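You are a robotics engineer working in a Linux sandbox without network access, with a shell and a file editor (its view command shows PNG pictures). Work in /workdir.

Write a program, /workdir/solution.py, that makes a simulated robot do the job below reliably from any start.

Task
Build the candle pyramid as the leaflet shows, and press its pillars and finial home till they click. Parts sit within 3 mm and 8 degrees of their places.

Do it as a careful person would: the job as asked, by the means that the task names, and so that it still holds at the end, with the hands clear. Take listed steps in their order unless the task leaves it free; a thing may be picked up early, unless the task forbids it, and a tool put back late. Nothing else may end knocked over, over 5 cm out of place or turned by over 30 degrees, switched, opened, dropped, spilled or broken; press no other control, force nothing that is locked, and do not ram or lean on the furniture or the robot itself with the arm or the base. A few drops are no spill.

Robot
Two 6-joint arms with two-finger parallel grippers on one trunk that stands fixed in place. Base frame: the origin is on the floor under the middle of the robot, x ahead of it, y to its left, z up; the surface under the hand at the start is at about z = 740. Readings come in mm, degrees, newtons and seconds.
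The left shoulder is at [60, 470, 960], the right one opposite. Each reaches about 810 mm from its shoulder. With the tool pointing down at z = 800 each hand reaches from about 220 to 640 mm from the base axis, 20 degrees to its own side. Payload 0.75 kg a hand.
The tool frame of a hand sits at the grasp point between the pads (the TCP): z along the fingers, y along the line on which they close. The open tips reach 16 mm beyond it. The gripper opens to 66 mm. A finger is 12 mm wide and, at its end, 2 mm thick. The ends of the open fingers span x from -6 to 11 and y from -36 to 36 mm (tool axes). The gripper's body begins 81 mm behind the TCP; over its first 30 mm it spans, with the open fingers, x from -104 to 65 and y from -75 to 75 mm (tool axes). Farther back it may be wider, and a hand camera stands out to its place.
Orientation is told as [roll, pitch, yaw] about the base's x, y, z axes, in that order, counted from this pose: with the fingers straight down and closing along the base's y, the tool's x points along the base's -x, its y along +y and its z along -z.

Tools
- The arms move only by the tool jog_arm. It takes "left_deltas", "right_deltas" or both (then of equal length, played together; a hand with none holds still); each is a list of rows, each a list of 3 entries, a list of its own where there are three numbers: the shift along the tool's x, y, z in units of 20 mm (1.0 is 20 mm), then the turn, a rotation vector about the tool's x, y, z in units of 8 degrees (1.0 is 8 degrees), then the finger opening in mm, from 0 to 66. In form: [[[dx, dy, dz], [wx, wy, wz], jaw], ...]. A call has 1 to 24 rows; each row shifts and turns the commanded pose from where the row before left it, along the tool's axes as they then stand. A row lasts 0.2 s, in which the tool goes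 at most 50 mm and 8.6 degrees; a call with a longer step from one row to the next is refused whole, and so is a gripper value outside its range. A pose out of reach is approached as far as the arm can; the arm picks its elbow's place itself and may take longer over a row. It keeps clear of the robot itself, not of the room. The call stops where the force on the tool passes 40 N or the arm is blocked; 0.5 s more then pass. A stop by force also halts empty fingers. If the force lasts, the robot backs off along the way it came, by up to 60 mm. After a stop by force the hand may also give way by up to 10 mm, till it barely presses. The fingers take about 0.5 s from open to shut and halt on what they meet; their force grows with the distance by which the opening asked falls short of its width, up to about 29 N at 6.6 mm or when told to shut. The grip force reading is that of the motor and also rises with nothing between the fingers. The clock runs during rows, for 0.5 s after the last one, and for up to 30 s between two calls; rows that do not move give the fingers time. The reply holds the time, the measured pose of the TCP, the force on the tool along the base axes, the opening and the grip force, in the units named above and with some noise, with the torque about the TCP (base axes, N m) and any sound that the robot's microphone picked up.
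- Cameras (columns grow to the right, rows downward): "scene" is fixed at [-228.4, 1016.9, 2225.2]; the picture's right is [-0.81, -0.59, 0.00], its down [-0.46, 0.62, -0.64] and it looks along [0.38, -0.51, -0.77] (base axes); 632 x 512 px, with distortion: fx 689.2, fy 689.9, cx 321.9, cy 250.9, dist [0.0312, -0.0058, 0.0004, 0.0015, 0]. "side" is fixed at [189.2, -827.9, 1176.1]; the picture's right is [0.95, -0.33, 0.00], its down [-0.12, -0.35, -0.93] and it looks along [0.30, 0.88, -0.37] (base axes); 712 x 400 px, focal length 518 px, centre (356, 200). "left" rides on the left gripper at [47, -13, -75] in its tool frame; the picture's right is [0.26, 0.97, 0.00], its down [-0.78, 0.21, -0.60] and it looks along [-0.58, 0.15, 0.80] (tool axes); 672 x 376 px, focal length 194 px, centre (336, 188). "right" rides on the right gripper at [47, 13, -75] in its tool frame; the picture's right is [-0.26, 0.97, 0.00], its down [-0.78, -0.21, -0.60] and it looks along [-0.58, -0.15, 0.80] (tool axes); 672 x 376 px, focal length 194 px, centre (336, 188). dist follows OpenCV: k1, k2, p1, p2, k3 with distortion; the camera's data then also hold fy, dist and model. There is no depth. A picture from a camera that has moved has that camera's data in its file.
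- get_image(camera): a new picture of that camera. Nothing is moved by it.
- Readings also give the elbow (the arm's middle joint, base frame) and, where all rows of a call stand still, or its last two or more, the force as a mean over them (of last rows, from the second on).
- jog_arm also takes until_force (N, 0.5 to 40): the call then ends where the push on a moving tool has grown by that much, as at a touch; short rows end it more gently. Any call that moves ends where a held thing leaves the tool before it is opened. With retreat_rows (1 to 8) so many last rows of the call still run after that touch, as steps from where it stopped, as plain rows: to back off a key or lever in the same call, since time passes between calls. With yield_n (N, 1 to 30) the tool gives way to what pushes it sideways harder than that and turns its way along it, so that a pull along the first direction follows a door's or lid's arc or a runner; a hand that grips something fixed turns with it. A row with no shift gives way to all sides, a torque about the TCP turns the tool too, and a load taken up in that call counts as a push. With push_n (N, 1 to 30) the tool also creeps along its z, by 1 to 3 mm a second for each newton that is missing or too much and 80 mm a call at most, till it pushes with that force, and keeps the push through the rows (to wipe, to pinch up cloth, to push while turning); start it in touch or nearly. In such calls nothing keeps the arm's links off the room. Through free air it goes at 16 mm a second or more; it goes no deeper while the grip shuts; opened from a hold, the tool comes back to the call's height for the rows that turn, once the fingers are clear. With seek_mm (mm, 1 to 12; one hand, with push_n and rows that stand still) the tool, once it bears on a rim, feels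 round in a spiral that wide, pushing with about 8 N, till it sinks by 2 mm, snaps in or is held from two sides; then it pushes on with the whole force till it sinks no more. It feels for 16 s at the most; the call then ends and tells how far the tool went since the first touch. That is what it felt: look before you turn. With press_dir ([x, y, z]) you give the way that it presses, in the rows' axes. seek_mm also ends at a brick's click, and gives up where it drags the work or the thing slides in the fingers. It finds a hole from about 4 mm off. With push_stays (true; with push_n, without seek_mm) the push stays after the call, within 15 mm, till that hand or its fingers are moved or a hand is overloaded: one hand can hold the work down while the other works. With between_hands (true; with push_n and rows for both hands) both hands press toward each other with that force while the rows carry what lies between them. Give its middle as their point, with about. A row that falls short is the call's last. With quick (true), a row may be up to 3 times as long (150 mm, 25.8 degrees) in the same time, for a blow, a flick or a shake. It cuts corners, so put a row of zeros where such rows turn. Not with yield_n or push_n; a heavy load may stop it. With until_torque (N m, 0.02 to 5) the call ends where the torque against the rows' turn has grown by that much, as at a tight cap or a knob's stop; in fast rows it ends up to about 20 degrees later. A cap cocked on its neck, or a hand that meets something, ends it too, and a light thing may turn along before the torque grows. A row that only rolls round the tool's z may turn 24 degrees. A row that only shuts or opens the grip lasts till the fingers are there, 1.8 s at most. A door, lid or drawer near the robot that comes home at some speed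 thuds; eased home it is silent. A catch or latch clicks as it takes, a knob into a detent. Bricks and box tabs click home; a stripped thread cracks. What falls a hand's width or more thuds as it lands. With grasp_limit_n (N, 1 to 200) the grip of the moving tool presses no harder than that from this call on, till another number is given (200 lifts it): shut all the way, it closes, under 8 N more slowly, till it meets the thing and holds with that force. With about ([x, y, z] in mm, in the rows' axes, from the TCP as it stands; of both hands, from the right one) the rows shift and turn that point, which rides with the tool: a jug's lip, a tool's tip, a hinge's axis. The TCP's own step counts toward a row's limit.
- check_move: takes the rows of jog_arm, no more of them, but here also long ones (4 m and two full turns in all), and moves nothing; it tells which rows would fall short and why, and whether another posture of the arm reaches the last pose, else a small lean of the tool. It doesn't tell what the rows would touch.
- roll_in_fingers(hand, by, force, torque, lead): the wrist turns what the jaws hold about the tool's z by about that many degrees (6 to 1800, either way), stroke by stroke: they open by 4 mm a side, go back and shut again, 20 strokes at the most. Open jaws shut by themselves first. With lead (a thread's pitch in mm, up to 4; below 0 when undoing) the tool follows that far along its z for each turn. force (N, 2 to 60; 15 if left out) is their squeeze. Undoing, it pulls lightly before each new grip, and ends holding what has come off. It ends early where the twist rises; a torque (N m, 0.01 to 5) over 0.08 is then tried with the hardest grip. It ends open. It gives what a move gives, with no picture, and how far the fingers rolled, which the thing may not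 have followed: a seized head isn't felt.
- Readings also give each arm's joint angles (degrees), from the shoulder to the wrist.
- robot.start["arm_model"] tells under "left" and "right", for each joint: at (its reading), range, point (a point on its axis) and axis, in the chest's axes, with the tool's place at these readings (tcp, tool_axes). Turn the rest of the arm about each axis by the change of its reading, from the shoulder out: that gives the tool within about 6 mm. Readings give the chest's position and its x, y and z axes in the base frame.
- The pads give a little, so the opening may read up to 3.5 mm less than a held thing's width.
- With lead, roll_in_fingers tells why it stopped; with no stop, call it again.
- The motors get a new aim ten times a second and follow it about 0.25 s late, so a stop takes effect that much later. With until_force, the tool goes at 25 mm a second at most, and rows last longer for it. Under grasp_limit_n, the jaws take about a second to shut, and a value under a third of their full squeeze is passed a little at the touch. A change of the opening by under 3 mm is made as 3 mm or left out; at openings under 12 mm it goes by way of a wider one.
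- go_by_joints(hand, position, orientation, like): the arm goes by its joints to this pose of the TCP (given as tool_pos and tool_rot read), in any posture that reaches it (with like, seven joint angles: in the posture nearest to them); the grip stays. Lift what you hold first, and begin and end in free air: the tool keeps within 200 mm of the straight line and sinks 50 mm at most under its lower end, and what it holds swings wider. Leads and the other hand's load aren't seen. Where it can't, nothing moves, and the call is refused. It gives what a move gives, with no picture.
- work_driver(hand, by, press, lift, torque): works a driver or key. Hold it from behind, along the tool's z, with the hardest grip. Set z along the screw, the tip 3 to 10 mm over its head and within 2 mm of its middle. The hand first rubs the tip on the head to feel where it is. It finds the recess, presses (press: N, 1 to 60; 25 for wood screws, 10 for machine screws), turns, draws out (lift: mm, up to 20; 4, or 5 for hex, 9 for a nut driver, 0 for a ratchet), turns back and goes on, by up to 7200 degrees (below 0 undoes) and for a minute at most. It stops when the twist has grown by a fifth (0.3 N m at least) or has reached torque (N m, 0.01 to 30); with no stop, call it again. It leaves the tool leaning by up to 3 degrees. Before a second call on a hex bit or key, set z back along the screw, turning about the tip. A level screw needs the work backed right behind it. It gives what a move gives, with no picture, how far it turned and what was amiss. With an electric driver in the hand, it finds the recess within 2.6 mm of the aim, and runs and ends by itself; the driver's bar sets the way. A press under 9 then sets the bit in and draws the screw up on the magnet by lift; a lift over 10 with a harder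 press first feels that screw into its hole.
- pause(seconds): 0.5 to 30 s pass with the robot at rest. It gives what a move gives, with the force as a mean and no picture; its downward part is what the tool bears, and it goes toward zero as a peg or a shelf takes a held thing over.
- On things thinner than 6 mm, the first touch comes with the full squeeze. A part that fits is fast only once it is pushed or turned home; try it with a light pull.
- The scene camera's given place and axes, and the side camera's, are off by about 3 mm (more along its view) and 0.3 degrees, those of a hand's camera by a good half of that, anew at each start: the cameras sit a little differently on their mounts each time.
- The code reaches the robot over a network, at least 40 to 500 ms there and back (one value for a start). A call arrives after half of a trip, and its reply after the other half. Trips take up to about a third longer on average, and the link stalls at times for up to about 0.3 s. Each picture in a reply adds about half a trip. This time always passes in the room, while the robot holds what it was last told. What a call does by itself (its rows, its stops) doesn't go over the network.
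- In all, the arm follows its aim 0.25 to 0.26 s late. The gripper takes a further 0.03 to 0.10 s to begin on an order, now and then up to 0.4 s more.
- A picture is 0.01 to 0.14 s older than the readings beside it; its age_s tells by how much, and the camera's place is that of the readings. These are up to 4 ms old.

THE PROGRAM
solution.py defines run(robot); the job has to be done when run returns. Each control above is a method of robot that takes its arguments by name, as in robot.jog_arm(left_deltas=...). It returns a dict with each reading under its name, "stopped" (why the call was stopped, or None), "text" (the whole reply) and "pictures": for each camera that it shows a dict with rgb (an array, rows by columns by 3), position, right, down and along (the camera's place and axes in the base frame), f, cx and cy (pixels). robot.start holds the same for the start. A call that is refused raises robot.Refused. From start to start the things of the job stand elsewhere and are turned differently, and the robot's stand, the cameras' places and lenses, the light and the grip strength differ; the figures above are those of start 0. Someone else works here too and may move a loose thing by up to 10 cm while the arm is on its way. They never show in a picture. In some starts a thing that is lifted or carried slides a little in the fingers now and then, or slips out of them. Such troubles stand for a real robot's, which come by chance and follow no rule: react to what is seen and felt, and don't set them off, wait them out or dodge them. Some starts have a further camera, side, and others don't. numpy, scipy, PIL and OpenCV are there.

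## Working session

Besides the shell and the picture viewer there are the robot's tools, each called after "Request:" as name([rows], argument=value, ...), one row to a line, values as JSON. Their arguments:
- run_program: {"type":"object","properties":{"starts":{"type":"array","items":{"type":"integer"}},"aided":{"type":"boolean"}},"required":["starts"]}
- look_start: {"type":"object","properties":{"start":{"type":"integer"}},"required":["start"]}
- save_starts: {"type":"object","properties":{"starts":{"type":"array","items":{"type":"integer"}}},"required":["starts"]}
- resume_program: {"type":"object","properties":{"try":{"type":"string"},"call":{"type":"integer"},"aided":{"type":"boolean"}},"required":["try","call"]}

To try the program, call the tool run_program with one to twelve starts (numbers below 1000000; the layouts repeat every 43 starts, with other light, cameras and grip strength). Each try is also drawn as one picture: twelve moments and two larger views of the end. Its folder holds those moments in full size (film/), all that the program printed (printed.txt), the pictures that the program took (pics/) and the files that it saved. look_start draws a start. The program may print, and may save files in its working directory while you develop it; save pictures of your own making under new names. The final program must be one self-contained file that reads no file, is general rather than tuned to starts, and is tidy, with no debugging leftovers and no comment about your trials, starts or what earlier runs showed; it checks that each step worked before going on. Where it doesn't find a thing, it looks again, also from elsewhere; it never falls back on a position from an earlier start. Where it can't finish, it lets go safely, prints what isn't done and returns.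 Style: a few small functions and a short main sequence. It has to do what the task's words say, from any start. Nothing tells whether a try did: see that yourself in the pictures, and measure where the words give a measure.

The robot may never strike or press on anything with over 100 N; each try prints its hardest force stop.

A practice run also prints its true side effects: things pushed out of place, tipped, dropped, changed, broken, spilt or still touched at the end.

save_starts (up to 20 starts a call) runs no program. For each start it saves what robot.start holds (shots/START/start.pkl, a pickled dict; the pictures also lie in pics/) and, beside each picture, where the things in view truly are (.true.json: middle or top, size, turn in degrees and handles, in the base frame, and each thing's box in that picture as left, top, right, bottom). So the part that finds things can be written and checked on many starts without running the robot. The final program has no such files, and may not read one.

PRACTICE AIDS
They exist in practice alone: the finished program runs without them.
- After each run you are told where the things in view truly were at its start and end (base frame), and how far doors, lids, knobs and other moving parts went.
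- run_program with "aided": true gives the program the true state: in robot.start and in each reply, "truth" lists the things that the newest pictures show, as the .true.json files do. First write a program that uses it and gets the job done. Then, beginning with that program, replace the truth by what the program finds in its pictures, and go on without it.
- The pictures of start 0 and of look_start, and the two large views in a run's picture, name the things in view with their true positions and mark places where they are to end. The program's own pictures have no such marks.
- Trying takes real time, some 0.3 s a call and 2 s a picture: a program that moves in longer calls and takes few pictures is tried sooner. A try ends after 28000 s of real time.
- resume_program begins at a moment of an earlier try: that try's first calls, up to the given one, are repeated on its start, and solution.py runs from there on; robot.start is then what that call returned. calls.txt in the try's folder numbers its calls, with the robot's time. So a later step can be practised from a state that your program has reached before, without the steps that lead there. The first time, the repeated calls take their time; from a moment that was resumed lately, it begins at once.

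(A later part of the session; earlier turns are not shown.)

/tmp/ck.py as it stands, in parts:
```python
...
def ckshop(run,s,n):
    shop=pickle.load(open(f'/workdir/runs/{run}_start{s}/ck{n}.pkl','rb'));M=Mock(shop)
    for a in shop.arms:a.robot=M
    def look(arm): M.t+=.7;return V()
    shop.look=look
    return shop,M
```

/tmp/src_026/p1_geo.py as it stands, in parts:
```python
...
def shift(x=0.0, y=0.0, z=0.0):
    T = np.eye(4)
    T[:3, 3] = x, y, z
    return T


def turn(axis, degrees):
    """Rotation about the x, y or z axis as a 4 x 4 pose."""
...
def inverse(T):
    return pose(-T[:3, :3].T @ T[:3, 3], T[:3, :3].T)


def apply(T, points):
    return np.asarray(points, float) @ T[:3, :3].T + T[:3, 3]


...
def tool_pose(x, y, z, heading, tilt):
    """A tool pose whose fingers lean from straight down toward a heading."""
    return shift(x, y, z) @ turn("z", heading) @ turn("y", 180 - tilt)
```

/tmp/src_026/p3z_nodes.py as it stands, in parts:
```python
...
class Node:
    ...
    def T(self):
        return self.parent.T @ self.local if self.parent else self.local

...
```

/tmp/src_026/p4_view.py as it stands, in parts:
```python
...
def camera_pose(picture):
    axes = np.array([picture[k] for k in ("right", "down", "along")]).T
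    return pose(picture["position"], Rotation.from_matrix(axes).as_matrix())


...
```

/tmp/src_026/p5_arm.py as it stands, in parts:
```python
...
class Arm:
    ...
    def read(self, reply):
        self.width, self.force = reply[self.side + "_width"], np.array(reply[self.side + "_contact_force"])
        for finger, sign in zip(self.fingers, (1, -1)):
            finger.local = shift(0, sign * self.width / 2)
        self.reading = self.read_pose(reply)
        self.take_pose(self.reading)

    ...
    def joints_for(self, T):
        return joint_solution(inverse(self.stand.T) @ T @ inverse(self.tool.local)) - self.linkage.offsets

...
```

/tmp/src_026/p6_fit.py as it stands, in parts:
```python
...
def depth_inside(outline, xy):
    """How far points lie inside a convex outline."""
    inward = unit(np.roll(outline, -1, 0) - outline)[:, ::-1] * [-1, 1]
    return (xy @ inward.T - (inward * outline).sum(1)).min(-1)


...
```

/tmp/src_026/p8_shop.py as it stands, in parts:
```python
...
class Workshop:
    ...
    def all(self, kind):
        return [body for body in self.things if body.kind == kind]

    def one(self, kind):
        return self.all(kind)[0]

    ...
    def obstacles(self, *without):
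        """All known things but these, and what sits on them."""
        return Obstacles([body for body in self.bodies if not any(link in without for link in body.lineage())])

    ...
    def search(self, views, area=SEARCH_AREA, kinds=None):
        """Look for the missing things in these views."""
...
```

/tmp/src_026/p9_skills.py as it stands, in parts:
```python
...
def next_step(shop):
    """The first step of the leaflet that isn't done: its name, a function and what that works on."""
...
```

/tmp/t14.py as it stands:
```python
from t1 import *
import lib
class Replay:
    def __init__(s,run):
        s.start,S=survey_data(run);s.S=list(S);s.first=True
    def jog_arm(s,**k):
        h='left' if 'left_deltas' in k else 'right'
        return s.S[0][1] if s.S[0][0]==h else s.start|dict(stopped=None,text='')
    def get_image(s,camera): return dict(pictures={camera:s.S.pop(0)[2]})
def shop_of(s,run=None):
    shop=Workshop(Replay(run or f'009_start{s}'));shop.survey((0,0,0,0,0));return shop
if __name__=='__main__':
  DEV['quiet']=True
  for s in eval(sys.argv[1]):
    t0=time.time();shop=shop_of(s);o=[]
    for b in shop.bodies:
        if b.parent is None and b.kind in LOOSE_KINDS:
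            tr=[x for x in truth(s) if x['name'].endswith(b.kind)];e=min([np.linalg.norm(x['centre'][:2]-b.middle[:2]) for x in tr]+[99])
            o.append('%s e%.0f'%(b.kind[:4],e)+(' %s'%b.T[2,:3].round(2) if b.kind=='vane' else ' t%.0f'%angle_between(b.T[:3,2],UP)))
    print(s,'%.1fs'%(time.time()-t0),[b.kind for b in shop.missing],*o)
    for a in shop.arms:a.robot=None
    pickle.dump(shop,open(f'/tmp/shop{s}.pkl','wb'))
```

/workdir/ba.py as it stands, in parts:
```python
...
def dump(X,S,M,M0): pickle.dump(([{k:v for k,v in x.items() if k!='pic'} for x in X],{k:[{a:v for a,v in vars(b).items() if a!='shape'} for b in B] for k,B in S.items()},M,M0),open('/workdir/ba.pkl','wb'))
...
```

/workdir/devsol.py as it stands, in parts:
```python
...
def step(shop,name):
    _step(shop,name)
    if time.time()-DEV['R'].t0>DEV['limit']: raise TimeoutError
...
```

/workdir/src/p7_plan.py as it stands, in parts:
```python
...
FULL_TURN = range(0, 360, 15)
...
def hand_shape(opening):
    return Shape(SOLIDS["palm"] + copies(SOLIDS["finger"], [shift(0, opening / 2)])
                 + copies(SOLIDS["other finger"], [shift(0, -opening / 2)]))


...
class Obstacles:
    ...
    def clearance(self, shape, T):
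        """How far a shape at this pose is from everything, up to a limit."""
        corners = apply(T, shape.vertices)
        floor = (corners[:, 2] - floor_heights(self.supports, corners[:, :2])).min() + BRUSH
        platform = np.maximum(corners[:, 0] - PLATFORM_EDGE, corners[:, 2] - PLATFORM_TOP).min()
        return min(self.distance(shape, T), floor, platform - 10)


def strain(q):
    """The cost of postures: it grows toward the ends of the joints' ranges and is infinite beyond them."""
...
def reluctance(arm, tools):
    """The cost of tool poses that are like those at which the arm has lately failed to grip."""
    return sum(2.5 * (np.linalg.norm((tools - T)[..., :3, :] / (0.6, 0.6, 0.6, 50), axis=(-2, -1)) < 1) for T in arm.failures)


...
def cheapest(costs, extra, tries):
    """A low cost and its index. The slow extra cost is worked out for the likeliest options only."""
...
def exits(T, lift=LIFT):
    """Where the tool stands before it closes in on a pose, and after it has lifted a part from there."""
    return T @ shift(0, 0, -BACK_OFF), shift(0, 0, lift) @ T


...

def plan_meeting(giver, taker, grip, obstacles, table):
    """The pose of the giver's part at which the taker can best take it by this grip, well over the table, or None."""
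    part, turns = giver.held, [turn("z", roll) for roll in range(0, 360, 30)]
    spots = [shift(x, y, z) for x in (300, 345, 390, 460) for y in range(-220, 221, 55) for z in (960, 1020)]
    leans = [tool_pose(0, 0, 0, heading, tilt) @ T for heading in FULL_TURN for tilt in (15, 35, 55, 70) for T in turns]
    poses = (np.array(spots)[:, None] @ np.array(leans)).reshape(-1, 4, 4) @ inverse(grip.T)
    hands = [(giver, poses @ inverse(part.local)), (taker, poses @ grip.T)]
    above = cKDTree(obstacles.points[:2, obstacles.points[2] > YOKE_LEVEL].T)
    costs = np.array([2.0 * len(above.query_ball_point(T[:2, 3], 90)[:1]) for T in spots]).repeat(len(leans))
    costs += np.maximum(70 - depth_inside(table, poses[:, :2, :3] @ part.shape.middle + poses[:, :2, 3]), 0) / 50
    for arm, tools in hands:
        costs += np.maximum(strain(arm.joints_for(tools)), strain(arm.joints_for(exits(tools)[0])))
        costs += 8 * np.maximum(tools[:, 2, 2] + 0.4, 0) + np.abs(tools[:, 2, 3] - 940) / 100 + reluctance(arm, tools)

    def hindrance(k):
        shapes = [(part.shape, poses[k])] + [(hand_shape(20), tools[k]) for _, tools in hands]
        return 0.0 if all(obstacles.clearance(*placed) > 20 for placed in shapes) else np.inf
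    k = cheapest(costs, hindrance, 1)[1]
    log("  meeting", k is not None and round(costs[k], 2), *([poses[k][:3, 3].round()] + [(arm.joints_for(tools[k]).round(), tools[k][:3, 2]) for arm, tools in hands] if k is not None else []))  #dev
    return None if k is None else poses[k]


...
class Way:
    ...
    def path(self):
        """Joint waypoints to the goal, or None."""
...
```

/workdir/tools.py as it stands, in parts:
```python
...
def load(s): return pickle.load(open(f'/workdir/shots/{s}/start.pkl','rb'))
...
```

```bash
cd /workdir; ls runs/026_start475 runs/026_start475/film; ls runs/026_start475/pics | tail -150 | grep png | tr '\n' ' '; tail -130 runs/026_start475/calls.txt | head -75 | cut -c1-150
```

```text
runs/026_start475:
calls.txt
film
film.png
pics
printed.txt
solution.py

runs/026_start475/film:
00_0s.png
01_33s.png
02_84s.png
03_123s.png
04_174s.png
05_248s.png
06_384s.png
07_528s.png
08_685s.png
09_800s.png
10_950s.png
11_1094s.png
508_left.png 518_left.png 520_left.png 522_left.png 526_left.png 528_left.png 530_left.png 532_left.png 541_left.png 543_left.png 545_left.png 549_left.png 551_left.png 553_left.png 555_left.png 566_left.png 568_left.png 570_left.png 574_left.png 577_left.png 579_left.png 581_left.png 588_left.png 591_left.png 593_left.png 601_left.png 608_right.png 610_right.png 612_right.png 615_right.png 617_right.png 619_right.png 621_right.png 623_right.png 625_right.png 627_right.png 629_right.png 631_right.png 633_right.png 635_right.png 637_right.png 640_left.png 642_left.png 645_left.png 647_left.png 649_left.png 651_left.png 653_left.png 655_left.png 657_left.png 659_left.png 661_left.png 663_left.png 666_right.png 669_right.png 671_right.png 673_right.png 675_right.png 677_right.png 679_right.png 681_right.png 683_right.png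 685_right.png 687_right.png 689_right.png 692_left.png 694_left.png 696_left.png 698_left.png 701_left.png 703_left.png 705_left.png 707_left.png 709_left.png 711_left.png 527 827.0 s get_image
528 829.4 s jog_arm
529 829.7 s get_image
530 831.8 s jog_arm
531 833.1 s jog_arm
532 834.7 s jog_arm
533 836.4 s jog_arm
534 837.8 s jog_arm
535 839.3 s jog_arm
536 839.5 s get_image
537 847.7 s jog_arm
538 847.9 s get_image
539 851.5 s jog_arm
540 851.7 s get_image
541 854.3 s jog_arm
542 855.6 s jog_arm
543 857.0 s jog_arm
544 858.4 s jog_arm
545 859.5 s jog_arm
546 860.9 s jog_arm
547 862.7 s jog_arm
548 863.0 s get_image
549 871.4 s jog_arm
550 872.6 s jog_arm
551 873.9 s jog_arm
552 875.5 s jog_arm
553 880.3 s jog_arm
554 883.1 s jog_arm
555 883.3 s get_image
556 886.2 s jog_arm
557 886.5 s get_image
558 889.2 s jog_arm
559 889.4 s get_image
560 900.8 s jog_arm
561 901.1 s get_image
562 903.9 s jog_arm
563 904.1 s get_image
564 907.0 s jog_arm
565 907.3 s get_image
566 911.1 s jog_arm
567 911.4 s get_image
568 914.6 s jog_arm
569 914.8 s get_image
570 917.6 s jog_arm
571 917.8 s get_image
572 921.5 s jog_arm
573 921.7 s get_image
574 924.4 s jog_arm
575 924.7 s get_image
576 927.4 s jog_arm
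577 927.6 s get_image
578 931.8 s jog_arm
579 932.0 s get_image
580 935.1 s jog_arm
581 935.3 s get_image
582 938.2 s jog_arm
583 938.4 s get_image
584 941.3 s jog_arm
585 944.2 s jog_arm
586 944.5 s get_image
587 947.2 s jog_arm
588 947.5 s get_image
589 950.2 s jog_arm
590 950.5 s get_image
591 954.9 s jog_arm
592 955.1 s get_image
593 957.9 s jog_arm
594 958.2 s get_image
595 961.4 s jog_arm
596 961.6 s get_image
597 966.3 s jog_arm
598 966.5 s get_image
599 969.3 s jog_arm
600 969.6 s get_image
601 972.4 s jog_arm
```

View /workdir/runs/026_start475/film.png

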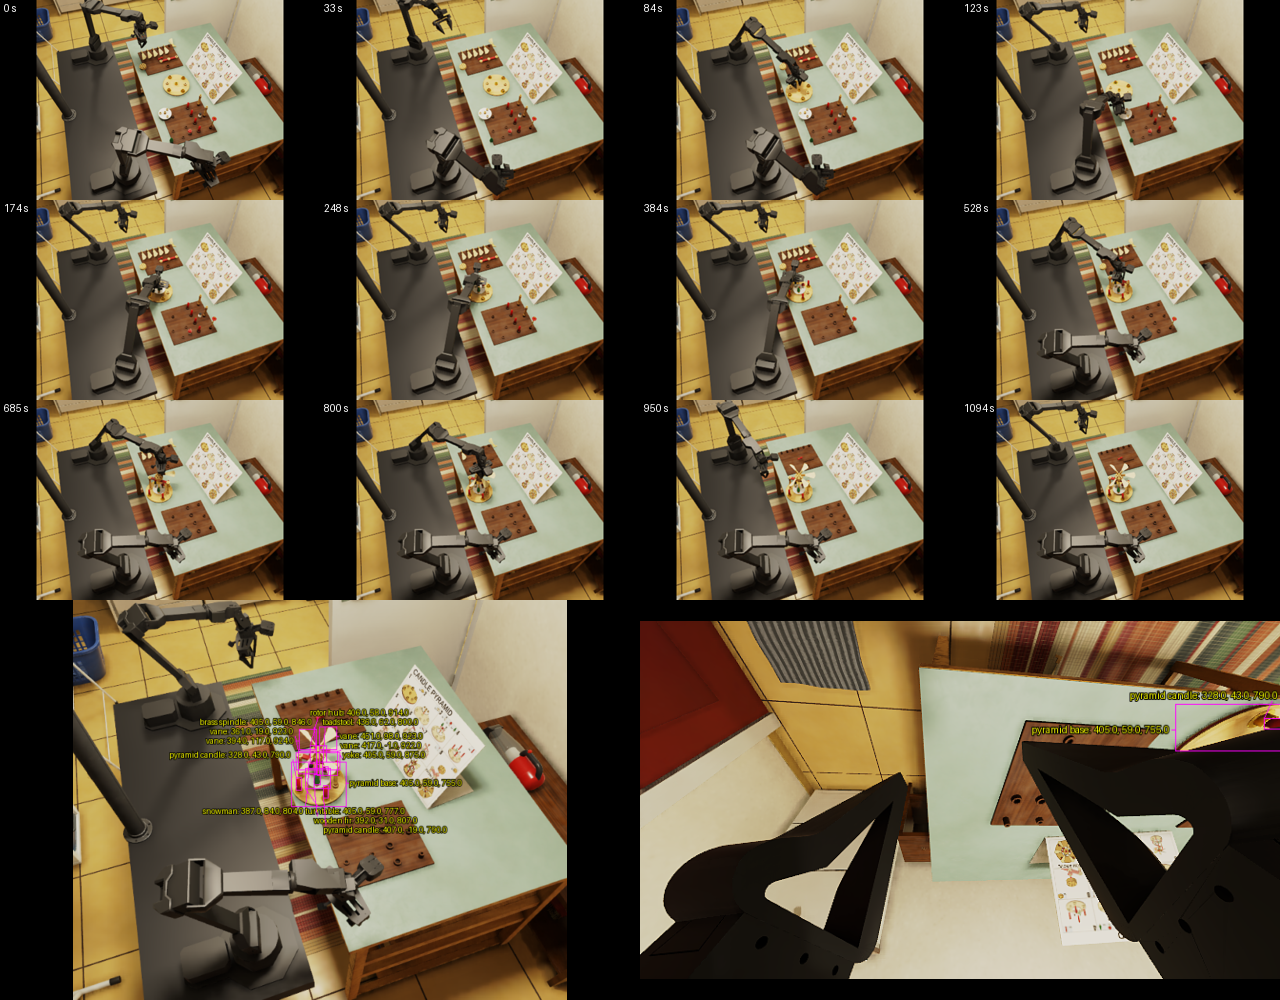

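```bash
cd /workdir; cat > /tmp/pp.py <<'E'
import sys,glob,cv2,json,numpy as np,os
sys.path.insert(0,'/workdir')
def calls(run):
    L=[l.split() for l in open(f'/workdir/runs/{run}/calls.txt')]
    g=[int(l[0]) for l in L if l[3]=='get_image']
    P=sorted(glob.glob(f'/workdir/runs/{run}/pics/*.png'),key=lambda p:int(os.path.basename(p).split('_')[0]))
    P=[p for p in P if int(os.path.basename(p).split('_')[0])>0]
    assert len(P)==len(g),(len(P),len(g))
    return dict(zip(g,P))
if __name__=='__main__':
    run,a,b=sys.argv[1],int(sys.argv[2]),int(sys.argv[3]);k=float(sys.argv[4]) if len(sys.argv)>4 else 1;cols=int(sys.argv[5]) if len(sys.argv)>5 else 2
    box=eval(sys.argv[6]) if len(sys.argv)>6 else (0,376,0,672)
    ims=[]
    for c,p in calls(run).items():
        if a<=c<=b:
            j=json.load(open(p[:-4]+'.json'));print(c,os.path.basename(p),np.round(j['position']),np.round(j['along'],2))
            im=cv2.resize(cv2.imread(p)[box[0]:box[1],box[2]:box[3]],None,fx=k,fy=k,interpolation=cv2.INTER_CUBIC);im=(255*(im/255.)**.8).astype(np.uint8);cv2.putText(im,str(c),(5,20),0,.7,(0,255,255),2);ims.append(im)
    while len(ims)%cols: ims.append(0*ims[0])
    cv2.imwrite('/workdir/v/a.png',np.vstack([np.hstack(ims[i:i+cols]) for i in range(0,len(ims),cols)]))
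E
python3 /tmp/pp.py 026_start475 536 556 1 2
```

```text
536 588_left.png [ 418.   53. 1052.] [-0.26  0.43 -0.86]
538 591_left.png [614. 455. 851.] [ 0.77  0.16 -0.61]
540 593_left.png [603. 436. 806.] [ 0.87  0.3  -0.39]
548 601_left.png [613. 439. 831.] [ 0.86  0.3  -0.4 ]
555 608_right.png [ 195. -149.  938.] [ 0.56 -0.27 -0.78]
```

View /workdir/v/a.png

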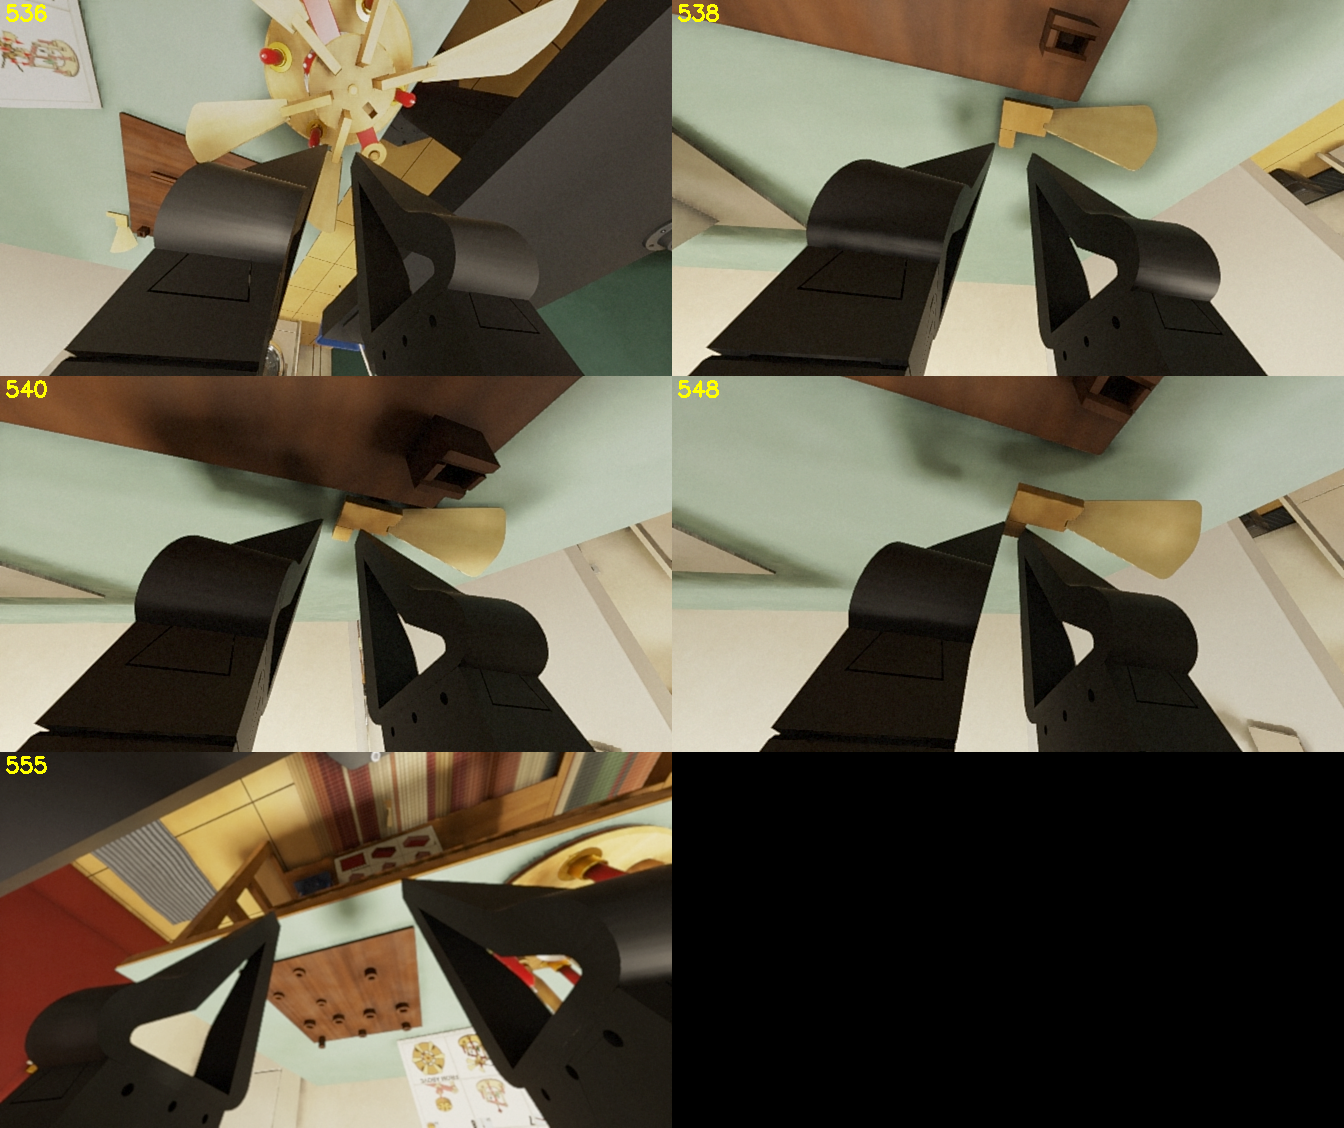

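```bash
cd /workdir; python3 - <<'E'
import glob,re,collections
S=collections.defaultdict(lambda:[0,0])
for f in sorted(glob.glob('runs/02[0-5]_start*/out.txt')+glob.glob('runs/01[7-9]_start*/out.txt')):
    L=open(f).read().split('\n');step='';cur=None;ho=False
    for i,l in enumerate(L):
        if ' STEP ' in l: step=l.split('STEP')[1].strip();cur=None;ho=False
        if ' onward ' in l: ho=True
        m=re.search(r'\]\s+width ([\d.]+) ([\d.]+)\s*$',l)
        if m and 'click' not in step:
            cur=(step.split()[0] if not step.startswith('making') else 'room',m.group(2),'ho' if ho else '');S[cur][0]+=1;n0=l.split()[0]
        if 'TROUBLE' in l and ('left the tool' in l or 'slipped' in l) and cur:
            S[cur][1]+=1;print(f.split('/')[1],n0,cur,l[:120]);cur=None
for k in sorted(S): print(k,S[k])
E
```

```text
Traceback (most recent call last):
  File "<stdin>", line 10, in <module>
IndexError: list index out of range
```

```bash
cd /workdir; cat /tmp/mock.py; cat /tmp/t19.py; cat /tmp/ck.py; cat lib.py
```

```text
from t14 import *
class Mock:
    """kinematic robot: follows its command exactly"""
    def __init__(s,shop):
        s.shop=shop;s.cmd={a.side:joint_frames(a.aim)[-1] for a in shop.arms};s.t=0;s.calls=0;s.pushing=False;s.head=0
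    def jog_arm(s,**k):
        a=[a for a in s.shop.arms if a.side+'_deltas' in k][0];h=a.side
        q=a.q
        for d,w,o in k[h+'_deltas']:
            assert np.linalg.norm(d)<=2.5 and np.linalg.norm(w)*8<=8.6,(d,w)
            s.cmd[h]=s.cmd[h]@nudged(np.eye(4),np.r_[np.array(d)*20,np.array(w)*8]);s.t+=.2
            u=joint_solution(s.cmd[h]);mid,half=friction_band(u-friction_band(u)[0]);q=np.clip(q,u-mid-half,u-mid+half)
        s.t+=.8;s.calls+=1
        if s.pushing or (a.work and a.work.kind=='finial' and a.work.seat is not None and a.grip and len(k[h+'_deltas'])>1 and abs(a.tool.T[2,3]-a.work.T[2,3]-64.5)<1.5 and a.opening==5): q=a.q
        T=shift(*SHOULDERS[h])@joint_frames(q)[-1]
        return {h+'_tool_pos':T[:3,3],h+'_tool_rot':Rotation.from_matrix(T[:3,:3]*[-1,1,-1]).as_euler('xyz',degrees=True),h+'_width':o if o else a.grip.width-1,h+'_contact_force':[0,0,0],'stopped':None,'text':'heard: snap' if s.pushing else ''}
    Refused=KeyboardInterrupt
class SC(dict):
    def get(s,k,d=None): return (100,.6)
class V: scores=SC();arm=None
def mockshop(s):
    shop=pickle.load(open(f'/tmp/shop{s}.pkl','rb'));M=Mock(shop)
    for a in shop.arms:
        a.robot=M;a.astray=False;a.work=None;a.slipped=False;a.setbacks=0;a.failures=[];a.palm=Body('palm',np.eye(4),a.tool);a.assume(a.joints_for(own_side(a,*SURVEY[-1])));a.trim*=0;a.aim=a.q+a.lead(a.q,0);M.cmd[a.side]=joint_frames(a.aim)[-1]
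    def look(arm): M.t+=.7;return V()
    shop.look=look
    for b in shop.things+[f for a in shop.arms for f in a.fingers]: b.shape=SHAPES[b.kind]
    for b in shop.all('vane'): b.local=b.local@shift(1,0,-.9)
    return shop,M
_push=Arm.push_down
def pd(a,*x): a.robot.pushing=True;_push(a,*x);a.robot.pushing=False
Arm.push_down=pd
_lg=lib.let_go
def lg2(shop,arm,part):
    r=_lg(shop,arm,part)
    if part.parent is None and part.kind!='base': part.local=shift(0,0,3)@part.local
    return r
lib.G['let_go']=lg2
V.scores=SC();Workshop.turn_round=lambda *a:False
Workshop.follow_spin=lambda *a:None
Workshop.look_again=lambda *a:None
def scatter(shop,seed,n):
    """new random poses for the finial, hub and n loose vanes"""
    rng=np.random.default_rng(seed);board=shop.one('left board');V_=shop.all('vane')
    for v,st in zip(V_,VANE_STANDS): shop.settle(v,board,board.T@st,(1,.5,.3,2,2,2))
    loose=[V_[i] for i in rng.choice(6,n,replace=False)]+[shop.one('finial')]
    for b in loose: shop.lose(b)
    for b in loose:
        ob=Obstacles([x for x in shop.bodies if x.kind!='left board'])
        while 1:
            P=[T for T in resting_poses(b.kind) if T[2,2]<.9];xy=apply(board.T,[rng.uniform(-215,90),rng.uniform(-130,150),0])[:2]
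            T=shift(*xy,floor_heights(shop.bodies,xy[None])[0])@P[rng.integers(len(P))]
            if ob.distance(b.shape,T)>3 and shop.on_table(xy[None],25)[0] and Obstacles([board]).distance(b.shape,shift(0,0,1)@T)>0: break
        shop.settle(b,None,T,(1,1,1,2,2,2))
if __name__=='__main__':
    keep=sys.argv[2].split(',')
    def lg(*a):
        if a[0].strip() in keep: print('%.1f'%(time.time()-t0),*a)
    lib.G['log']=lg
    for s in eval(sys.argv[1]):
        shop,M=mockshop(s%100)
        if s>=100: scatter(shop,s,s//100%5)
        t0=time.time();r=build(shop);print('==',s,r,'cpu %.0f sim %.0f calls %d'%(time.time()-t0,M.t,M.calls),shop.one('base').T[:2,3],flush=True)
from mock import *
keep=sys.argv[2].split(',')
def lg(*a):
    if a[0].strip() in keep: print('%.1f'%(time.time()-t0),*a)
lib.G["log"]=lg;lib.G["TRIES"]=6
for s in eval(sys.argv[1]):
    shop,M=mockshop(s%100)
    if s>=100: scatter(shop,s,s//100%5)
    t0=time.time();r=build(shop);print('==',s,r,'cpu %.0f sim %.0f calls %d'%(time.time()-t0,M.t,M.calls),shop.one('base').T[:2,3],flush=True)
from mock import *
def ckshop(run,s,n):
    shop=pickle.load(open(f'/workdir/runs/{run}_start{s}/ck{n}.pkl','rb'));M=Mock(shop)
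    for a in shop.arms:a.robot=M
    def look(arm): M.t+=.7;return V()
    shop.look=look
    return shop,M
import re,copy,collections,contextlib,math,numpy as np,cv2,json,os,itertools,functools,glob
from scipy.spatial.transform import Rotation
from scipy.spatial import cKDTree
cv2.setNumThreads(1)
G=globals()
def src(n): return open(os.environ.get('SRC','/workdir/src')+'/'+n).read()
def _ex(n): exec(compile(src(n).replace('~','') if n.endswith('txt') else src(n),'/workdir/src/'+n,'exec'),G)
for n in ('p1_geo.py','p2_shapes.py','p3_parts.txt'): _ex(n)
SOLIDS['other finger']=mirrored(SOLIDS['finger'])
SHAPES={k:Shape(v) for k,v in SOLIDS.items()}
PIXEL_OFFSET=0.5
RGB=np.array([(150,172,150),(85,45,25),(205,175,105),(205,195,150),(200,195,188),(160,30,25),(25,80,35),(170,120,30),(45,30,15),(22,22,20)],float)
LIGHTNESS=np.r_[np.log(RGB.mean(1)),5.0]
COLOURS=json.load(open('/workdir/colours.json'))
for n in sorted(os.listdir(os.environ.get('SRC','/workdir/src'))):
    if n>'p3z' and n.endswith('.py'): _ex(n)
COLOUR_FIT=colour_table()
if "lenient_table" in G: LENIENT_FIT=lenient_table()
DEV=dict(R=None,quiet=False)
def log(*a):
    R=DEV['R']
    if R: R.pr(*a)
    elif not DEV['quiet']: print(*a)
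def dev_look(shop,arm,view,doubted):
    R=DEV['R']
    if R:
        R.note(what='look',side=arm.side,T=view.T.copy(),gain=arm.gain,bodies=[(b.kind,b.T.copy(),view.scores.get(b),b is arm.held) for b in shop.bodies+arm.fingers],q=arm.q.copy(),tool=arm.tool.T.copy())
        d=[(b.kind,int(view.scores[b][0]),round(float(view.scores[b][1]),2)) for b in doubted if 'finger' not in b.kind]
        if d: R.pr('   doubted',*d)
np.set_printoptions(precision=2,suppress=True,linewidth=200,legacy='1.25')
import pickle
def dev_follow(arm,error,heading,free):
    R=DEV['R']
    if R:
        R.note(what='go',side=arm.side,error=error,q=arm.q.copy(),aim=arm.aim.copy(),heading=heading,trim=arm.trim.copy(),free=free,held=arm.held and arm.held.kind)
        if free and (arm.astray or abs(error).max()>1.5): R.pr('  astray',error)
def dev_step(shop,name):
    R=DEV['R'];log('STEP',name)
    if R:
        for a in shop.arms:a.robot=None
        pickle.dump(shop,open(f'ck{R.n}.pkl','wb'))
        for a in shop.arms:a.robot=R
```

```bash
cd /workdir; cat > /tmp/drops.py <<'E'
import glob,re,collections
S=collections.defaultdict(lambda:[0,0])
for f in sorted(glob.glob('runs/02[0-5]_start*/out.txt')+glob.glob('runs/01[7-9]_start*/out.txt')):
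    L=open(f).read().split('\n');step='?';cur=None;ho=False
    for i,l in enumerate(L):
        if ' STEP ' in l: step=l.split('STEP')[1].strip();cur=None;ho=False
        if ' onward ' in l: ho=True
        m=re.search(r'\]\s+width ([\d.]+) ([\d.]+)\s*$',l)
        if m and 'click' not in step:
            cur=(step.split()[0] if not step.startswith('making') else 'room',m.group(2),'ho' if ho else '');S[cur][0]+=1;n0=l.split()[0]
        if 'TROUBLE' in l and ('left the tool' in l or 'slipped' in l) and cur:
            S[cur][1]+=1;print(f.split('/')[1],n0,cur,l[:100]);cur=None
for k in sorted(S): print(k,S[k])
E
python3 /tmp/drops.py
```

```text
018_start18 [203 ('vane', '1.6', 'ho') [211 330 1257] TROUBLE vane 6 it slipped out of the fingers
018_start305 [423 ('vane', '1.6', 'ho') [427 627 2462] TROUBLE vane 6 it slipped out of the fingers
018_start330 [362 ('vane', '1.6', 'ho') [366 593 2351] TROUBLE vane 6 it slipped out of the fingers
018_start330 [402 ('vane', '1.6', 'ho') [406 677 2661] TROUBLE vane 6 it slipped out of the fingers
018_start35 [131 ('vane', '1.6', 'ho') [138 209 783] TROUBLE vane 4 it slipped out of the fingers
019_start389 [44 ('turntable', '15.2', '') [45 89 344] TROUBLE turntable 1 stopped in row 4 (right hand): the held thing left the tool; the com
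019_start409 [244 ('pillar', '15.2', '') [247 395 1648] TROUBLE pillar 1 stopped in row 11 (right hand): the held thing left the tool; the co
024_start442 [570 ('vane', '1.6', '') [593 1014 4039] TROUBLE vane 6 stopped in row 12 (right hand): the held thing left the tool; the com
('?', '54.2', '') [14, 0]
('candle', '13.8', '') [192, 0]
('finial', '10.6', '') [19, 0]
('finial', '14.6', '') [15, 0]
('finial', '15.6', '') [104, 0]
('fir', '15.2', '') [2, 0]
('fir', '18.2', '') [48, 0]
('hub', '54.2', '') [58, 0]
('pillar', '12', '') [1, 0]
('pillar', '15.2', '') [117, 1]
('room', '15.6', '') [4, 0]
('snowman', '16.5', '') [26, 0]
('snowman', '22', '') [22, 0]
('spindle', '7.4', '') [58, 0]
('the', '21.4', '') [69, 0]
('toadstool', '16', '') [7, 0]
('toadstool', '24', '') [51, 0]
('turntable', '15.2', '') [59, 1]
('vane', '1.6', '') [41, 1]
('vane', '1.6', 'ho') [37, 5]
('vane', '10', '') [19, 0]
('vane', '10', 'ho') [18, 0]
('vane', '19', '') [25, 0]
('vane', '29', '') [28, 0]
('vane', '34', '') [2, 0]
('vane', '5', '') [291, 0]
('vane', '5', 'ho') [76, 0]
('yoke', '16', '') [58, 0]
```

```bash
cd /tmp; export OMP_NUM_THREADS=1 OPENBLAS_NUM_THREADS=1; cat > /tmp/t91.py <<'E'
from ck import *
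import glob,re
lib.G['log']=lambda *a:None
cases=[]
_pm=lib.plan_meeting
def pm(giver,taker,grip,obstacles,table):
    cases.append(pickle.dumps((giver_state(giver),giver_state(taker),grip,obstacles,table,CUR)))
    return _pm(giver,taker,grip,obstacles,table)
def giver_state(a):
    b=copy.copy(a);b.robot=None;b.belief=None;return b
lib.G['plan_meeting']=pm
for f in sorted(glob.glob('/workdir/runs/02[45]_start*/out.txt')):
    run,s=f.split('/')[3].split('_start');L=open(f).read().split('\n');n=None;done=set()
    for l in L:
        if ' STEP ' in l: n=int(l.split()[0][1:])
        if ' meeting ' in l and n not in done and len(done)<2:
            done.add(n)
            try:
                shop,M=ckshop(run,s,n);CUR=(run,s,n,shop.one('base').T[:2,3].round())
                name,action,subject=next_step(shop);action(shop,subject)
            except Exception as e: print(run,s,n,repr(e))
print(len(cases));pickle.dump(cases,open('/tmp/meet.pkl','wb'))
E
time python3 t91.py
```

```text
025 458 544 Trouble("the hands can't meet")
38
real	2m34.430s
user	2m30.541s
sys	0m3.172s
```

```bash
cd /tmp; export OMP_NUM_THREADS=1 OPENBLAS_NUM_THREADS=1; cat > /tmp/t92.py <<'E'
from ck import *
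def land(giver, taker, grip, obstacles, table,xs=(300,345,390,460),ys=range(-220,221,55),zs=(960,1020)):
    part, turns = giver.held, [turn("z", roll) for roll in range(0, 360, 30)]
    spots = [shift(x, y, z) for x in xs for y in ys for z in zs]
    leans = [tool_pose(0, 0, 0, heading, tilt) @ T for heading in FULL_TURN for tilt in (15, 35, 55, 70) for T in turns]
    poses = (np.array(spots)[:, None] @ np.array(leans)).reshape(-1, 4, 4) @ inverse(grip.T)
    hands = [(giver, poses @ inverse(part.local)), (taker, poses @ grip.T)]
    mid=poses[:, :3, :3] @ part.shape.middle + poses[:, :3, 3]
    depth=depth_inside(table, mid[:,:2]);costs=0*depth
    for arm, tools in hands:
        costs += np.maximum(strain(arm.joints_for(tools)), strain(arm.joints_for(exits(tools)[0])))
        costs += 8 * np.maximum(tools[:, 2, 2] + 0.4, 0) + np.abs(tools[:, 2, 3] - 940) / 100 + reluctance(arm, tools)
    def hindrance(k):
        shapes = [(part.shape, poses[k])] + [(hand_shape(20), tools[k]) for _, tools in hands]
        return 0.0 if all(obstacles.clearance(*placed) > 20 for placed in shapes) else np.inf
    return costs,depth,mid,hindrance
if __name__=='__main__':
  for c in pickle.load(open('/tmp/meet.pkl','rb')):
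    g,t,grip,ob,table,cur=pickle.loads(c)
    costs,depth,mid,h=land(g,t,grip,ob,table);far=np.linalg.norm(mid[:,:2]-cur[3],axis=1)
    T=plan_meeting(g,t,grip,ob,table) if 0 else None
    out=[]
    for m,r in ((0,0),(40,0),(70,0),(100,0),(40,130),(70,130),(100,130)):
        cost,k=cheapest(np.where((depth>m)&(far>r),costs,np.inf),h,1)
        out.append('%4.1f %s'%(cost,'' if k is None else '(%d,%d,%d)'%tuple(mid[k])))
    print(cur[1],cur[2],cur[3],g.side[0],g.grip.width,grip.width,' | '.join(out))
E
time python3 t92.py
```

```text
442 399 [365.  43.] l 10 5  0.9 (329,143,942) |  0.9 (329,143,942) |  0.9 (329,143,942) |  1.1 (360,-107,931) |  1.1 (317,-154,931) |  1.1 (360,-107,931) |  1.1 (360,-107,931)
442 616 [340.  -2.] l 1.6 5  1.3 (271,-169,939) |  1.4 (302,193,939) |  1.4 (347,193,939) |  2.3 (354,126,990) |  1.4 (302,193,939) |  1.4 (347,193,939) |  2.3 (399,126,990)
444 544 [410.  70.] l 29 1.6  1.1 (307,126,941) |  1.2 (347,127,941) |  1.5 (375,-60,939) |  1.6 (458,70,999) |  1.5 (375,-60,939) |  1.5 (375,-60,939) |  2.9 (448,-173,938)
444 544 [410.  70.] r 1.6 5  1.7 (305,189,969) |  1.9 (349,187,964) |  2.0 (403,191,969) |  2.0 (403,191,969) |  1.9 (349,187,964) |  2.2 (370,-184,964) |  2.3 (415,-184,964)
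445 555 [406.  25.] l 1.6 5  1.5 (321,-122,941) |  1.5 (366,-122,941) |  1.6 (384,191,941) |  1.9 (433,-170,941) |  1.5 (366,-122,941) |  1.6 (384,191,941) |  1.9 (433,-170,941)
445 669 [407.  25.] l 29 1.6  0.6 (335,127,943) |  0.6 (347,125,939) |  0.8 (384,186,946) |  1.7 (458,70,999) |  0.8 (384,186,946) |  0.8 (384,186,946) |  3.2 (449,-150,1001)
445 669 [407.  25.] r 1.6 5  1.8 (350,134,969) |  1.8 (350,134,969) |  2.1 (403,191,969) |  2.2 (461,138,979) |  1.9 (349,187,964) |  2.1 (403,191,969) |  3.3 (480,140,969)
447 502 [415. -32.] l 5 10  0.9 (332,137,924) |  0.9 (440,133,924) |  0.9 (440,133,924) |  0.9 (440,133,924) |  0.9 (440,133,924) |  0.9 (440,133,924) |  0.9 (440,133,924)
447 502 [415. -32.] r 10 1.6  0.7 (307,-189,942) |  0.8 (352,-189,942) |  1.6 (402,-128,997) |  1.6 (402,-128,997) |  0.8 (352,-189,942) |  1.9 (391,-190,1002) |  2.2 (406,-185,1003)
447 502 [415. -32.] l 1.6 5  1.5 (312,198,963) |  1.5 (357,198,963) |  1.7 (402,198,963) |  1.7 (402,198,963) |  1.5 (357,198,963) |  1.7 (402,198,963) |  1.7 (402,198,963)
447 583 [415. -32.] l 5 1.6  0.9 (307,182,935) |  1.0 (352,182,935) |  1.1 (397,182,935) |  1.2 (474,119,933) |  1.0 (352,182,935) |  1.1 (397,182,935) |  1.2 (474,119,933)
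447 583 [415. -32.] r 1.6 10  1.0 (326,-210,955) |  1.1 (424,23,972) |  1.1 (424,23,972) |  1.1 (424,23,972) |  1.1 (417,143,972) |  1.1 (417,143,972) |  1.1 (417,143,972)
447 583 [415. -32.] l 10 5  0.8 (370,187,944) |  0.8 (370,187,944) |  0.8 (496,105,954) |  0.8 (496,105,954) |  0.8 (370,187,944) |  0.8 (496,105,954) |  0.8 (496,105,954)
448 378 [411. -15.] l 1.6 5  2.0 (304,259,963) |  2.2 (359,202,963) |  2.6 (404,202,963) |  2.6 (404,202,963) |  2.2 (359,202,963) |  2.6 (404,202,963) |  2.6 (404,202,963)
448 401 [412. -15.] l 1.6 5  2.0 (314,202,963) |  2.1 (359,202,963) |  2.5 (404,202,963) |  2.5 (404,202,963) |  2.1 (359,202,963) |  2.5 (404,202,963) |  2.5 (404,202,963)
449 552 [421. -50.] l 5 1.6  1.0 (352,182,935) |  1.0 (352,182,935) |  1.1 (397,182,935) |  1.6 (412,117,939) |  1.0 (352,182,935) |  1.1 (397,182,935) |  1.6 (412,117,939)
449 552 [421. -50.] r 1.6 10  0.9 (310,-100,960) |  1.5 (422,140,975) |  1.5 (422,140,975) |  1.5 (422,140,975) |  1.5 (422,140,975) |  1.5 (422,140,975) |  1.5 (422,140,975)
449 552 [421. -50.] l 10 5  0.7 (357,-189,945) |  0.7 (357,-189,945) |  1.0 (412,122,935) |  1.0 (412,122,935) |  0.7 (357,-189,945) |  1.0 (412,122,935) |  1.0 (412,122,935)
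449 617 [420. -50.] l 5 1.6  1.0 (352,182,935) |  1.0 (352,182,935) |  1.1 (397,182,935) |  1.6 (412,117,939) |  1.0 (352,182,935) |  1.1 (397,182,935) |  1.6 (412,117,939)
449 617 [420. -50.] r 1.6 10  1.0 (338,-213,955) |  1.2 (417,143,972) |  1.2 (417,143,972) |  1.2 (417,143,972) |  1.2 (417,143,972) |  1.2 (417,143,972) |  1.2 (417,143,972)
449 617 [420. -50.] l 10 5  0.7 (374,178,950) |  0.7 (374,178,950) |  0.9 (423,162,962) |  0.9 (423,162,962) |  0.7 (374,178,950) |  0.9 (423,162,962) |  0.9 (423,162,962)
451 520 [331.  26.] l 19 1.6  0.5 (302,133,940) |  0.5 (302,133,940) |  0.5 (302,133,940) |  0.6 (309,128,937) |  0.7 (302,188,940) |  0.7 (302,188,940) |  0.7 (308,190,944)
451 520 [331.  26.] r 1.6 5  1.3 (281,82,969) |  1.3 (281,82,969) |  1.3 (281,82,969) |  1.3 (379,189,969) |  1.3 (379,189,969) |  1.3 (379,189,969) |  1.3 (379,189,969)
452 584 [461.  27.] l 19 1.6  0.8 (399,130,943) |  0.8 (399,130,943) |  1.8 (470,12,997) |  1.8 (470,12,997) |  1.8 (400,190,956) |  3.1 (457,-145,940) |  3.1 (457,-145,940)
452 584 [461.  27.] r 1.6 5  2.0 (391,138,979) |  2.1 (461,83,979) |  2.1 (461,83,979) |  2.1 (461,83,979) |  2.2 (418,-172,973) |  2.8 (459,190,973) |  2.8 (459,190,973)
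454 507 [354.  29.] l 19 1.6  0.6 (304,130,937) |  0.6 (304,130,937) |  0.9 (319,187,949) |  1.5 (357,184,939) |  0.8 (315,187,944) |  0.9 (319,187,949) |  1.5 (357,184,939)
454 507 [354.  29.] r 1.6 5  1.3 (284,139,973) |  1.3 (292,136,973) |  1.4 (337,191,973) |  1.5 (365,-185,976) |  1.4 (292,191,973) |  1.4 (337,191,973) |  1.5 (365,-185,976)
455 413 [412.  47.] l 1.6 5  1.4 (319,83,936) |  1.4 (356,197,936) |  1.4 (401,142,936) |  2.4 (427,-153,936) |  1.4 (356,197,936) |  1.4 (401,197,936) |  2.4 (427,-153,936)
457 430 [408.   2.] l 10 5  1.0 (336,86,936) |  1.1 (373,83,936) |  1.2 (436,78,936) |  1.2 (436,78,936) |  1.1 (362,-157,932) |  1.3 (385,201,943) |  1.4 (435,-150,932)
458 577 [400.  36.] l 10 1.6  1.0 (346,-194,954) |  1.0 (346,-194,954) |  1.3 (397,-140,958) |  1.3 (397,-140,958) |  1.0 (346,-194,954) |  1.3 (397,-140,958) |  1.3 (397,-140,958)
458 577 [400.  36.] r 1.6 5  1.6 (350,134,969) |  1.6 (350,134,969) |  1.7 (395,134,969) |  1.7 (395,134,969) |  1.9 (349,187,964) |  2.5 (370,-238,969) |  3.3 (394,187,1024)
459 580 [412.  52.] l 19 1.6  0.6 (352,131,940) |  0.6 (352,131,940) |  1.1 (473,-91,941) |  1.1 (473,-91,941) |  0.9 (350,191,947) |  1.1 (473,-91,941) |  1.1 (473,-91,941)
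459 580 [412.  52.] r 1.6 5  1.5 (418,-172,973) |  1.5 (418,-172,973) |  1.5 (418,-172,973) |  1.5 (418,-172,973) |  1.5 (418,-172,973) |  1.5 (418,-172,973) |  1.5 (418,-172,973)
463 614 [412.  28.] l 1.6 5  1.8 (341,197,955) |  2.0 (358,-160,955) |  2.5 (428,-160,955) |  2.5 (428,-160,955) |  2.0 (358,-160,955) |  2.5 (428,-160,955) |  2.5 (428,-160,955)
463 653 [412.  28.] r 1.6 5  1.0 (321,-179,934) |  1.4 (366,-241,939) |  1.7 (484,-63,994) |  1.7 (484,-63,994) |  1.4 (366,-241,939) |  1.8 (419,-179,944) |  1.8 (419,-179,944)
464 541 [405. -15.] l 1.6 5  1.9 (304,141,955) |  2.2 (357,-168,955) |  3.3 (430,-207,955) |  3.3 (430,-207,955) |  2.2 (357,-168,955) |  3.3 (430,-207,955) |  3.3 (430,-207,955)
465 540 [353.  79.] l 10 1.6  0.8 (277,-46,940) |  0.9 (329,-212,933) |  0.9 (329,-212,933) |  0.9 (370,-95,940) |  0.9 (329,-212,933) |  0.9 (329,-212,933) |  0.9 (370,-95,940)
465 540 [353.  79.] r 1.6 5  1.3 (288,188,968) |  1.5 (359,-195,968) |  1.5 (359,-195,968) |  1.5 (359,-195,968) |  1.5 (359,-195,968) |  1.5 (359,-195,968) |  1.5 (359,-195,968)
real	0m19.802s
user	0m17.842s
sys	0m1.851s
```

```bash
cd /tmp; export OMP_NUM_THREADS=1 OPENBLAS_NUM_THREADS=1; cat > /tmp/t93.py <<'E'
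from ck import *
from pp import calls
C=calls('026_start475')
shop,M=ckshop('025',458,544)
for c in (555,557,559):
    j=json.load(open(C[c][:-4]+'.json'));T=camera_pose(j)@inverse(shop.arms[0].camera.local);print(c,T[:3,3],apply(T,[-140,0,140]))
import glob
for d in sorted(glob.glob('/workdir/runs/02[45]_start*')):
    s=d.split('start')[-1];shop,M=ckshop(d.split('/')[-1][:3],s,25);o=shop.outline
    print(s,int(s)%43,[round(-depth_inside(o,np.array([0.,y]))) for y in (-400,-150,0,150,400)],o[:,1].min(),o[:,1].max())
E
python3 t93.py
```

```text
555 [ 242.13 -170.54  869.02] [ 382.95 -201.89  733.42]
557 [ 317.81 -239.97  913.17] [ 394.46 -184.83  739.14]
559 [ 383.7  -325.98  870.56] [ 412.41 -171.79  749.72]
442 12 [254, 252, 252, 252, 252] -584.0 604.0
443 13 [307, 304, 301, 301, 304] -532.0 644.0
444 14 [303, 300, 301, 302, 305] -532.0 644.0
445 15 [300, 302, 305, 307, 311] -632.0 560.0
446 16 [311, 310, 310, 309, 308] -536.0 648.0
447 17 [303, 301, 300, 301, 304] -640.0 540.0
448 18 [307, 305, 304, 304, 306] -640.0 548.0
449 19 [308, 308, 308, 308, 308] -688.0 512.0
450 20 [306, 304, 304, 304, 305] -536.0 640.0
451 21 [207, 204, 204, 204, 204] -552.0 648.0
452 22 [358, 357, 357, 358, 359] -580.0 608.0
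453 23 [254, 252, 252, 252, 254] -484.0 644.0
454 24 [248, 248, 248, 248, 252] -580.0 604.0
455 25 [302, 301, 303, 304, 306] -532.0 660.0
456 26 [260, 259, 258, 257, 256] -580.0 616.0
457 27 [304, 304, 306, 308, 310] -628.0 564.0
458 28 [301, 296, 293, 292, 298] -536.0 632.0
459 29 [313, 311, 310, 310, 308] -484.0 680.0
460 30 [310, 308, 308, 308, 308] -532.0 648.0
461 31 [296, 296, 298, 300, 305] -532.0 644.0
462 32 [296, 297, 299, 300, 303] -640.0 560.0
463 33 [304, 304, 305, 306, 307] -580.0 620.0
464 34 [306, 304, 304, 304, 306] -628.0 548.0
465 35 [252, 250, 249, 248, 251] -488.0 644.0
```

```bash
cd /tmp; export OMP_NUM_THREADS=1 OPENBLAS_NUM_THREADS=1; cat > /tmp/t94.py <<'E'
from ck import *
from pp import calls
C=calls('026_start475')
j=json.load(open(C[555][:-4]+'.json'));T=camera_pose(j);r=T[:3,:3]@np.array([(388-336)/194,(63-188)/194,1]);print(T[:3,3]+r*(-T[2,3]/r[2]))
im=cv2.imread(C[555]);a=cv2.resize(im[20:130,330:450],None,fx=5,fy=5,interpolation=cv2.INTER_CUBIC)
b=cv2.resize(cv2.imread(C[548])[90:210,280:411],None,fx=550/120,fy=550/120,interpolation=cv2.INTER_CUBIC)[:550]
cv2.imwrite('/workdir/v/a.png',(255*(np.hstack([a,b])/255.)**.6).astype(np.uint8))
E
python3 t94.py; sed -n 545,556p /workdir/runs/026_start475/calls.txt; cat /workdir/runs/026_start475/printed.txt
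```

```text
[385.8   15.36   0.  ]
545 859.5 s jog_arm
546 860.9 s jog_arm
547 862.7 s jog_arm
548 863.0 s get_image
549 871.4 s jog_arm
550 872.6 s jog_arm
551 873.9 s jog_arm
552 875.5 s jog_arm
553 880.3 s jog_arm
554 883.1 s jog_arm
555 883.3 s get_image
556 886.2 s jog_arm
Setback with the base: it isn't where it was.
Setback with turntable 1: stopped in row 4 (right hand): the held thing left the tool; the commanded pose is now the measured one.
Setback with vane 6: stopped in row 22 (left hand): the held thing left the tool; the commanded pose is now the measured one.
Not done: vane 6, and what comes after.
```

View /workdir/v/a.png

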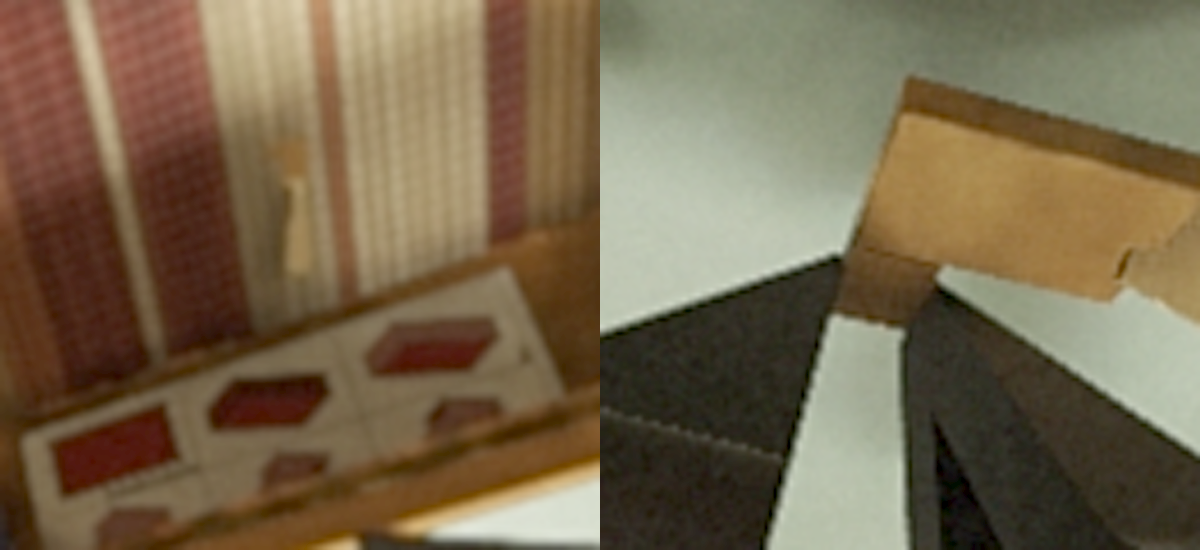

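```bash
cd /workdir; cat > /tmp/ends.py <<'E'
import sys,glob,cv2,json,numpy as np
sys.path.insert(0,'/tmp')
from pp import calls
run=sys.argv[1];ims=[]
for d in sorted(glob.glob(f'/workdir/runs/{run}_start*')):
    f=sorted(glob.glob(d+'/film/*.png'))[-1];im=cv2.imread(f)
    C=calls(d.split('/')[-1]);ks=sorted(C)
    row=[]
    for c in (ks[-5],ks[-2]):
        p=cv2.imread(C[c]);row.append(p[20:290,186:486])
    row=np.hstack(row);cv2.putText(row,d.split('start')[1],(5,20),0,.7,(0,255,255),2);ims.append(row)
while len(ims)%3: ims.append(0*ims[0])
cv2.imwrite('/workdir/v/a.png',np.vstack([np.hstack(ims[i:i+3]) for i in range(0,len(ims),3)]))
E
python3 /tmp/ends.py 026; grep -h "TROUBLE the base" runs/02[2-5]*/out.txt | cut -d']' -f2 | sort | uniq -c
```

```text
      2  TROUBLE the base it didn't stay where it was put
      2  TROUBLE the base out of reach
```

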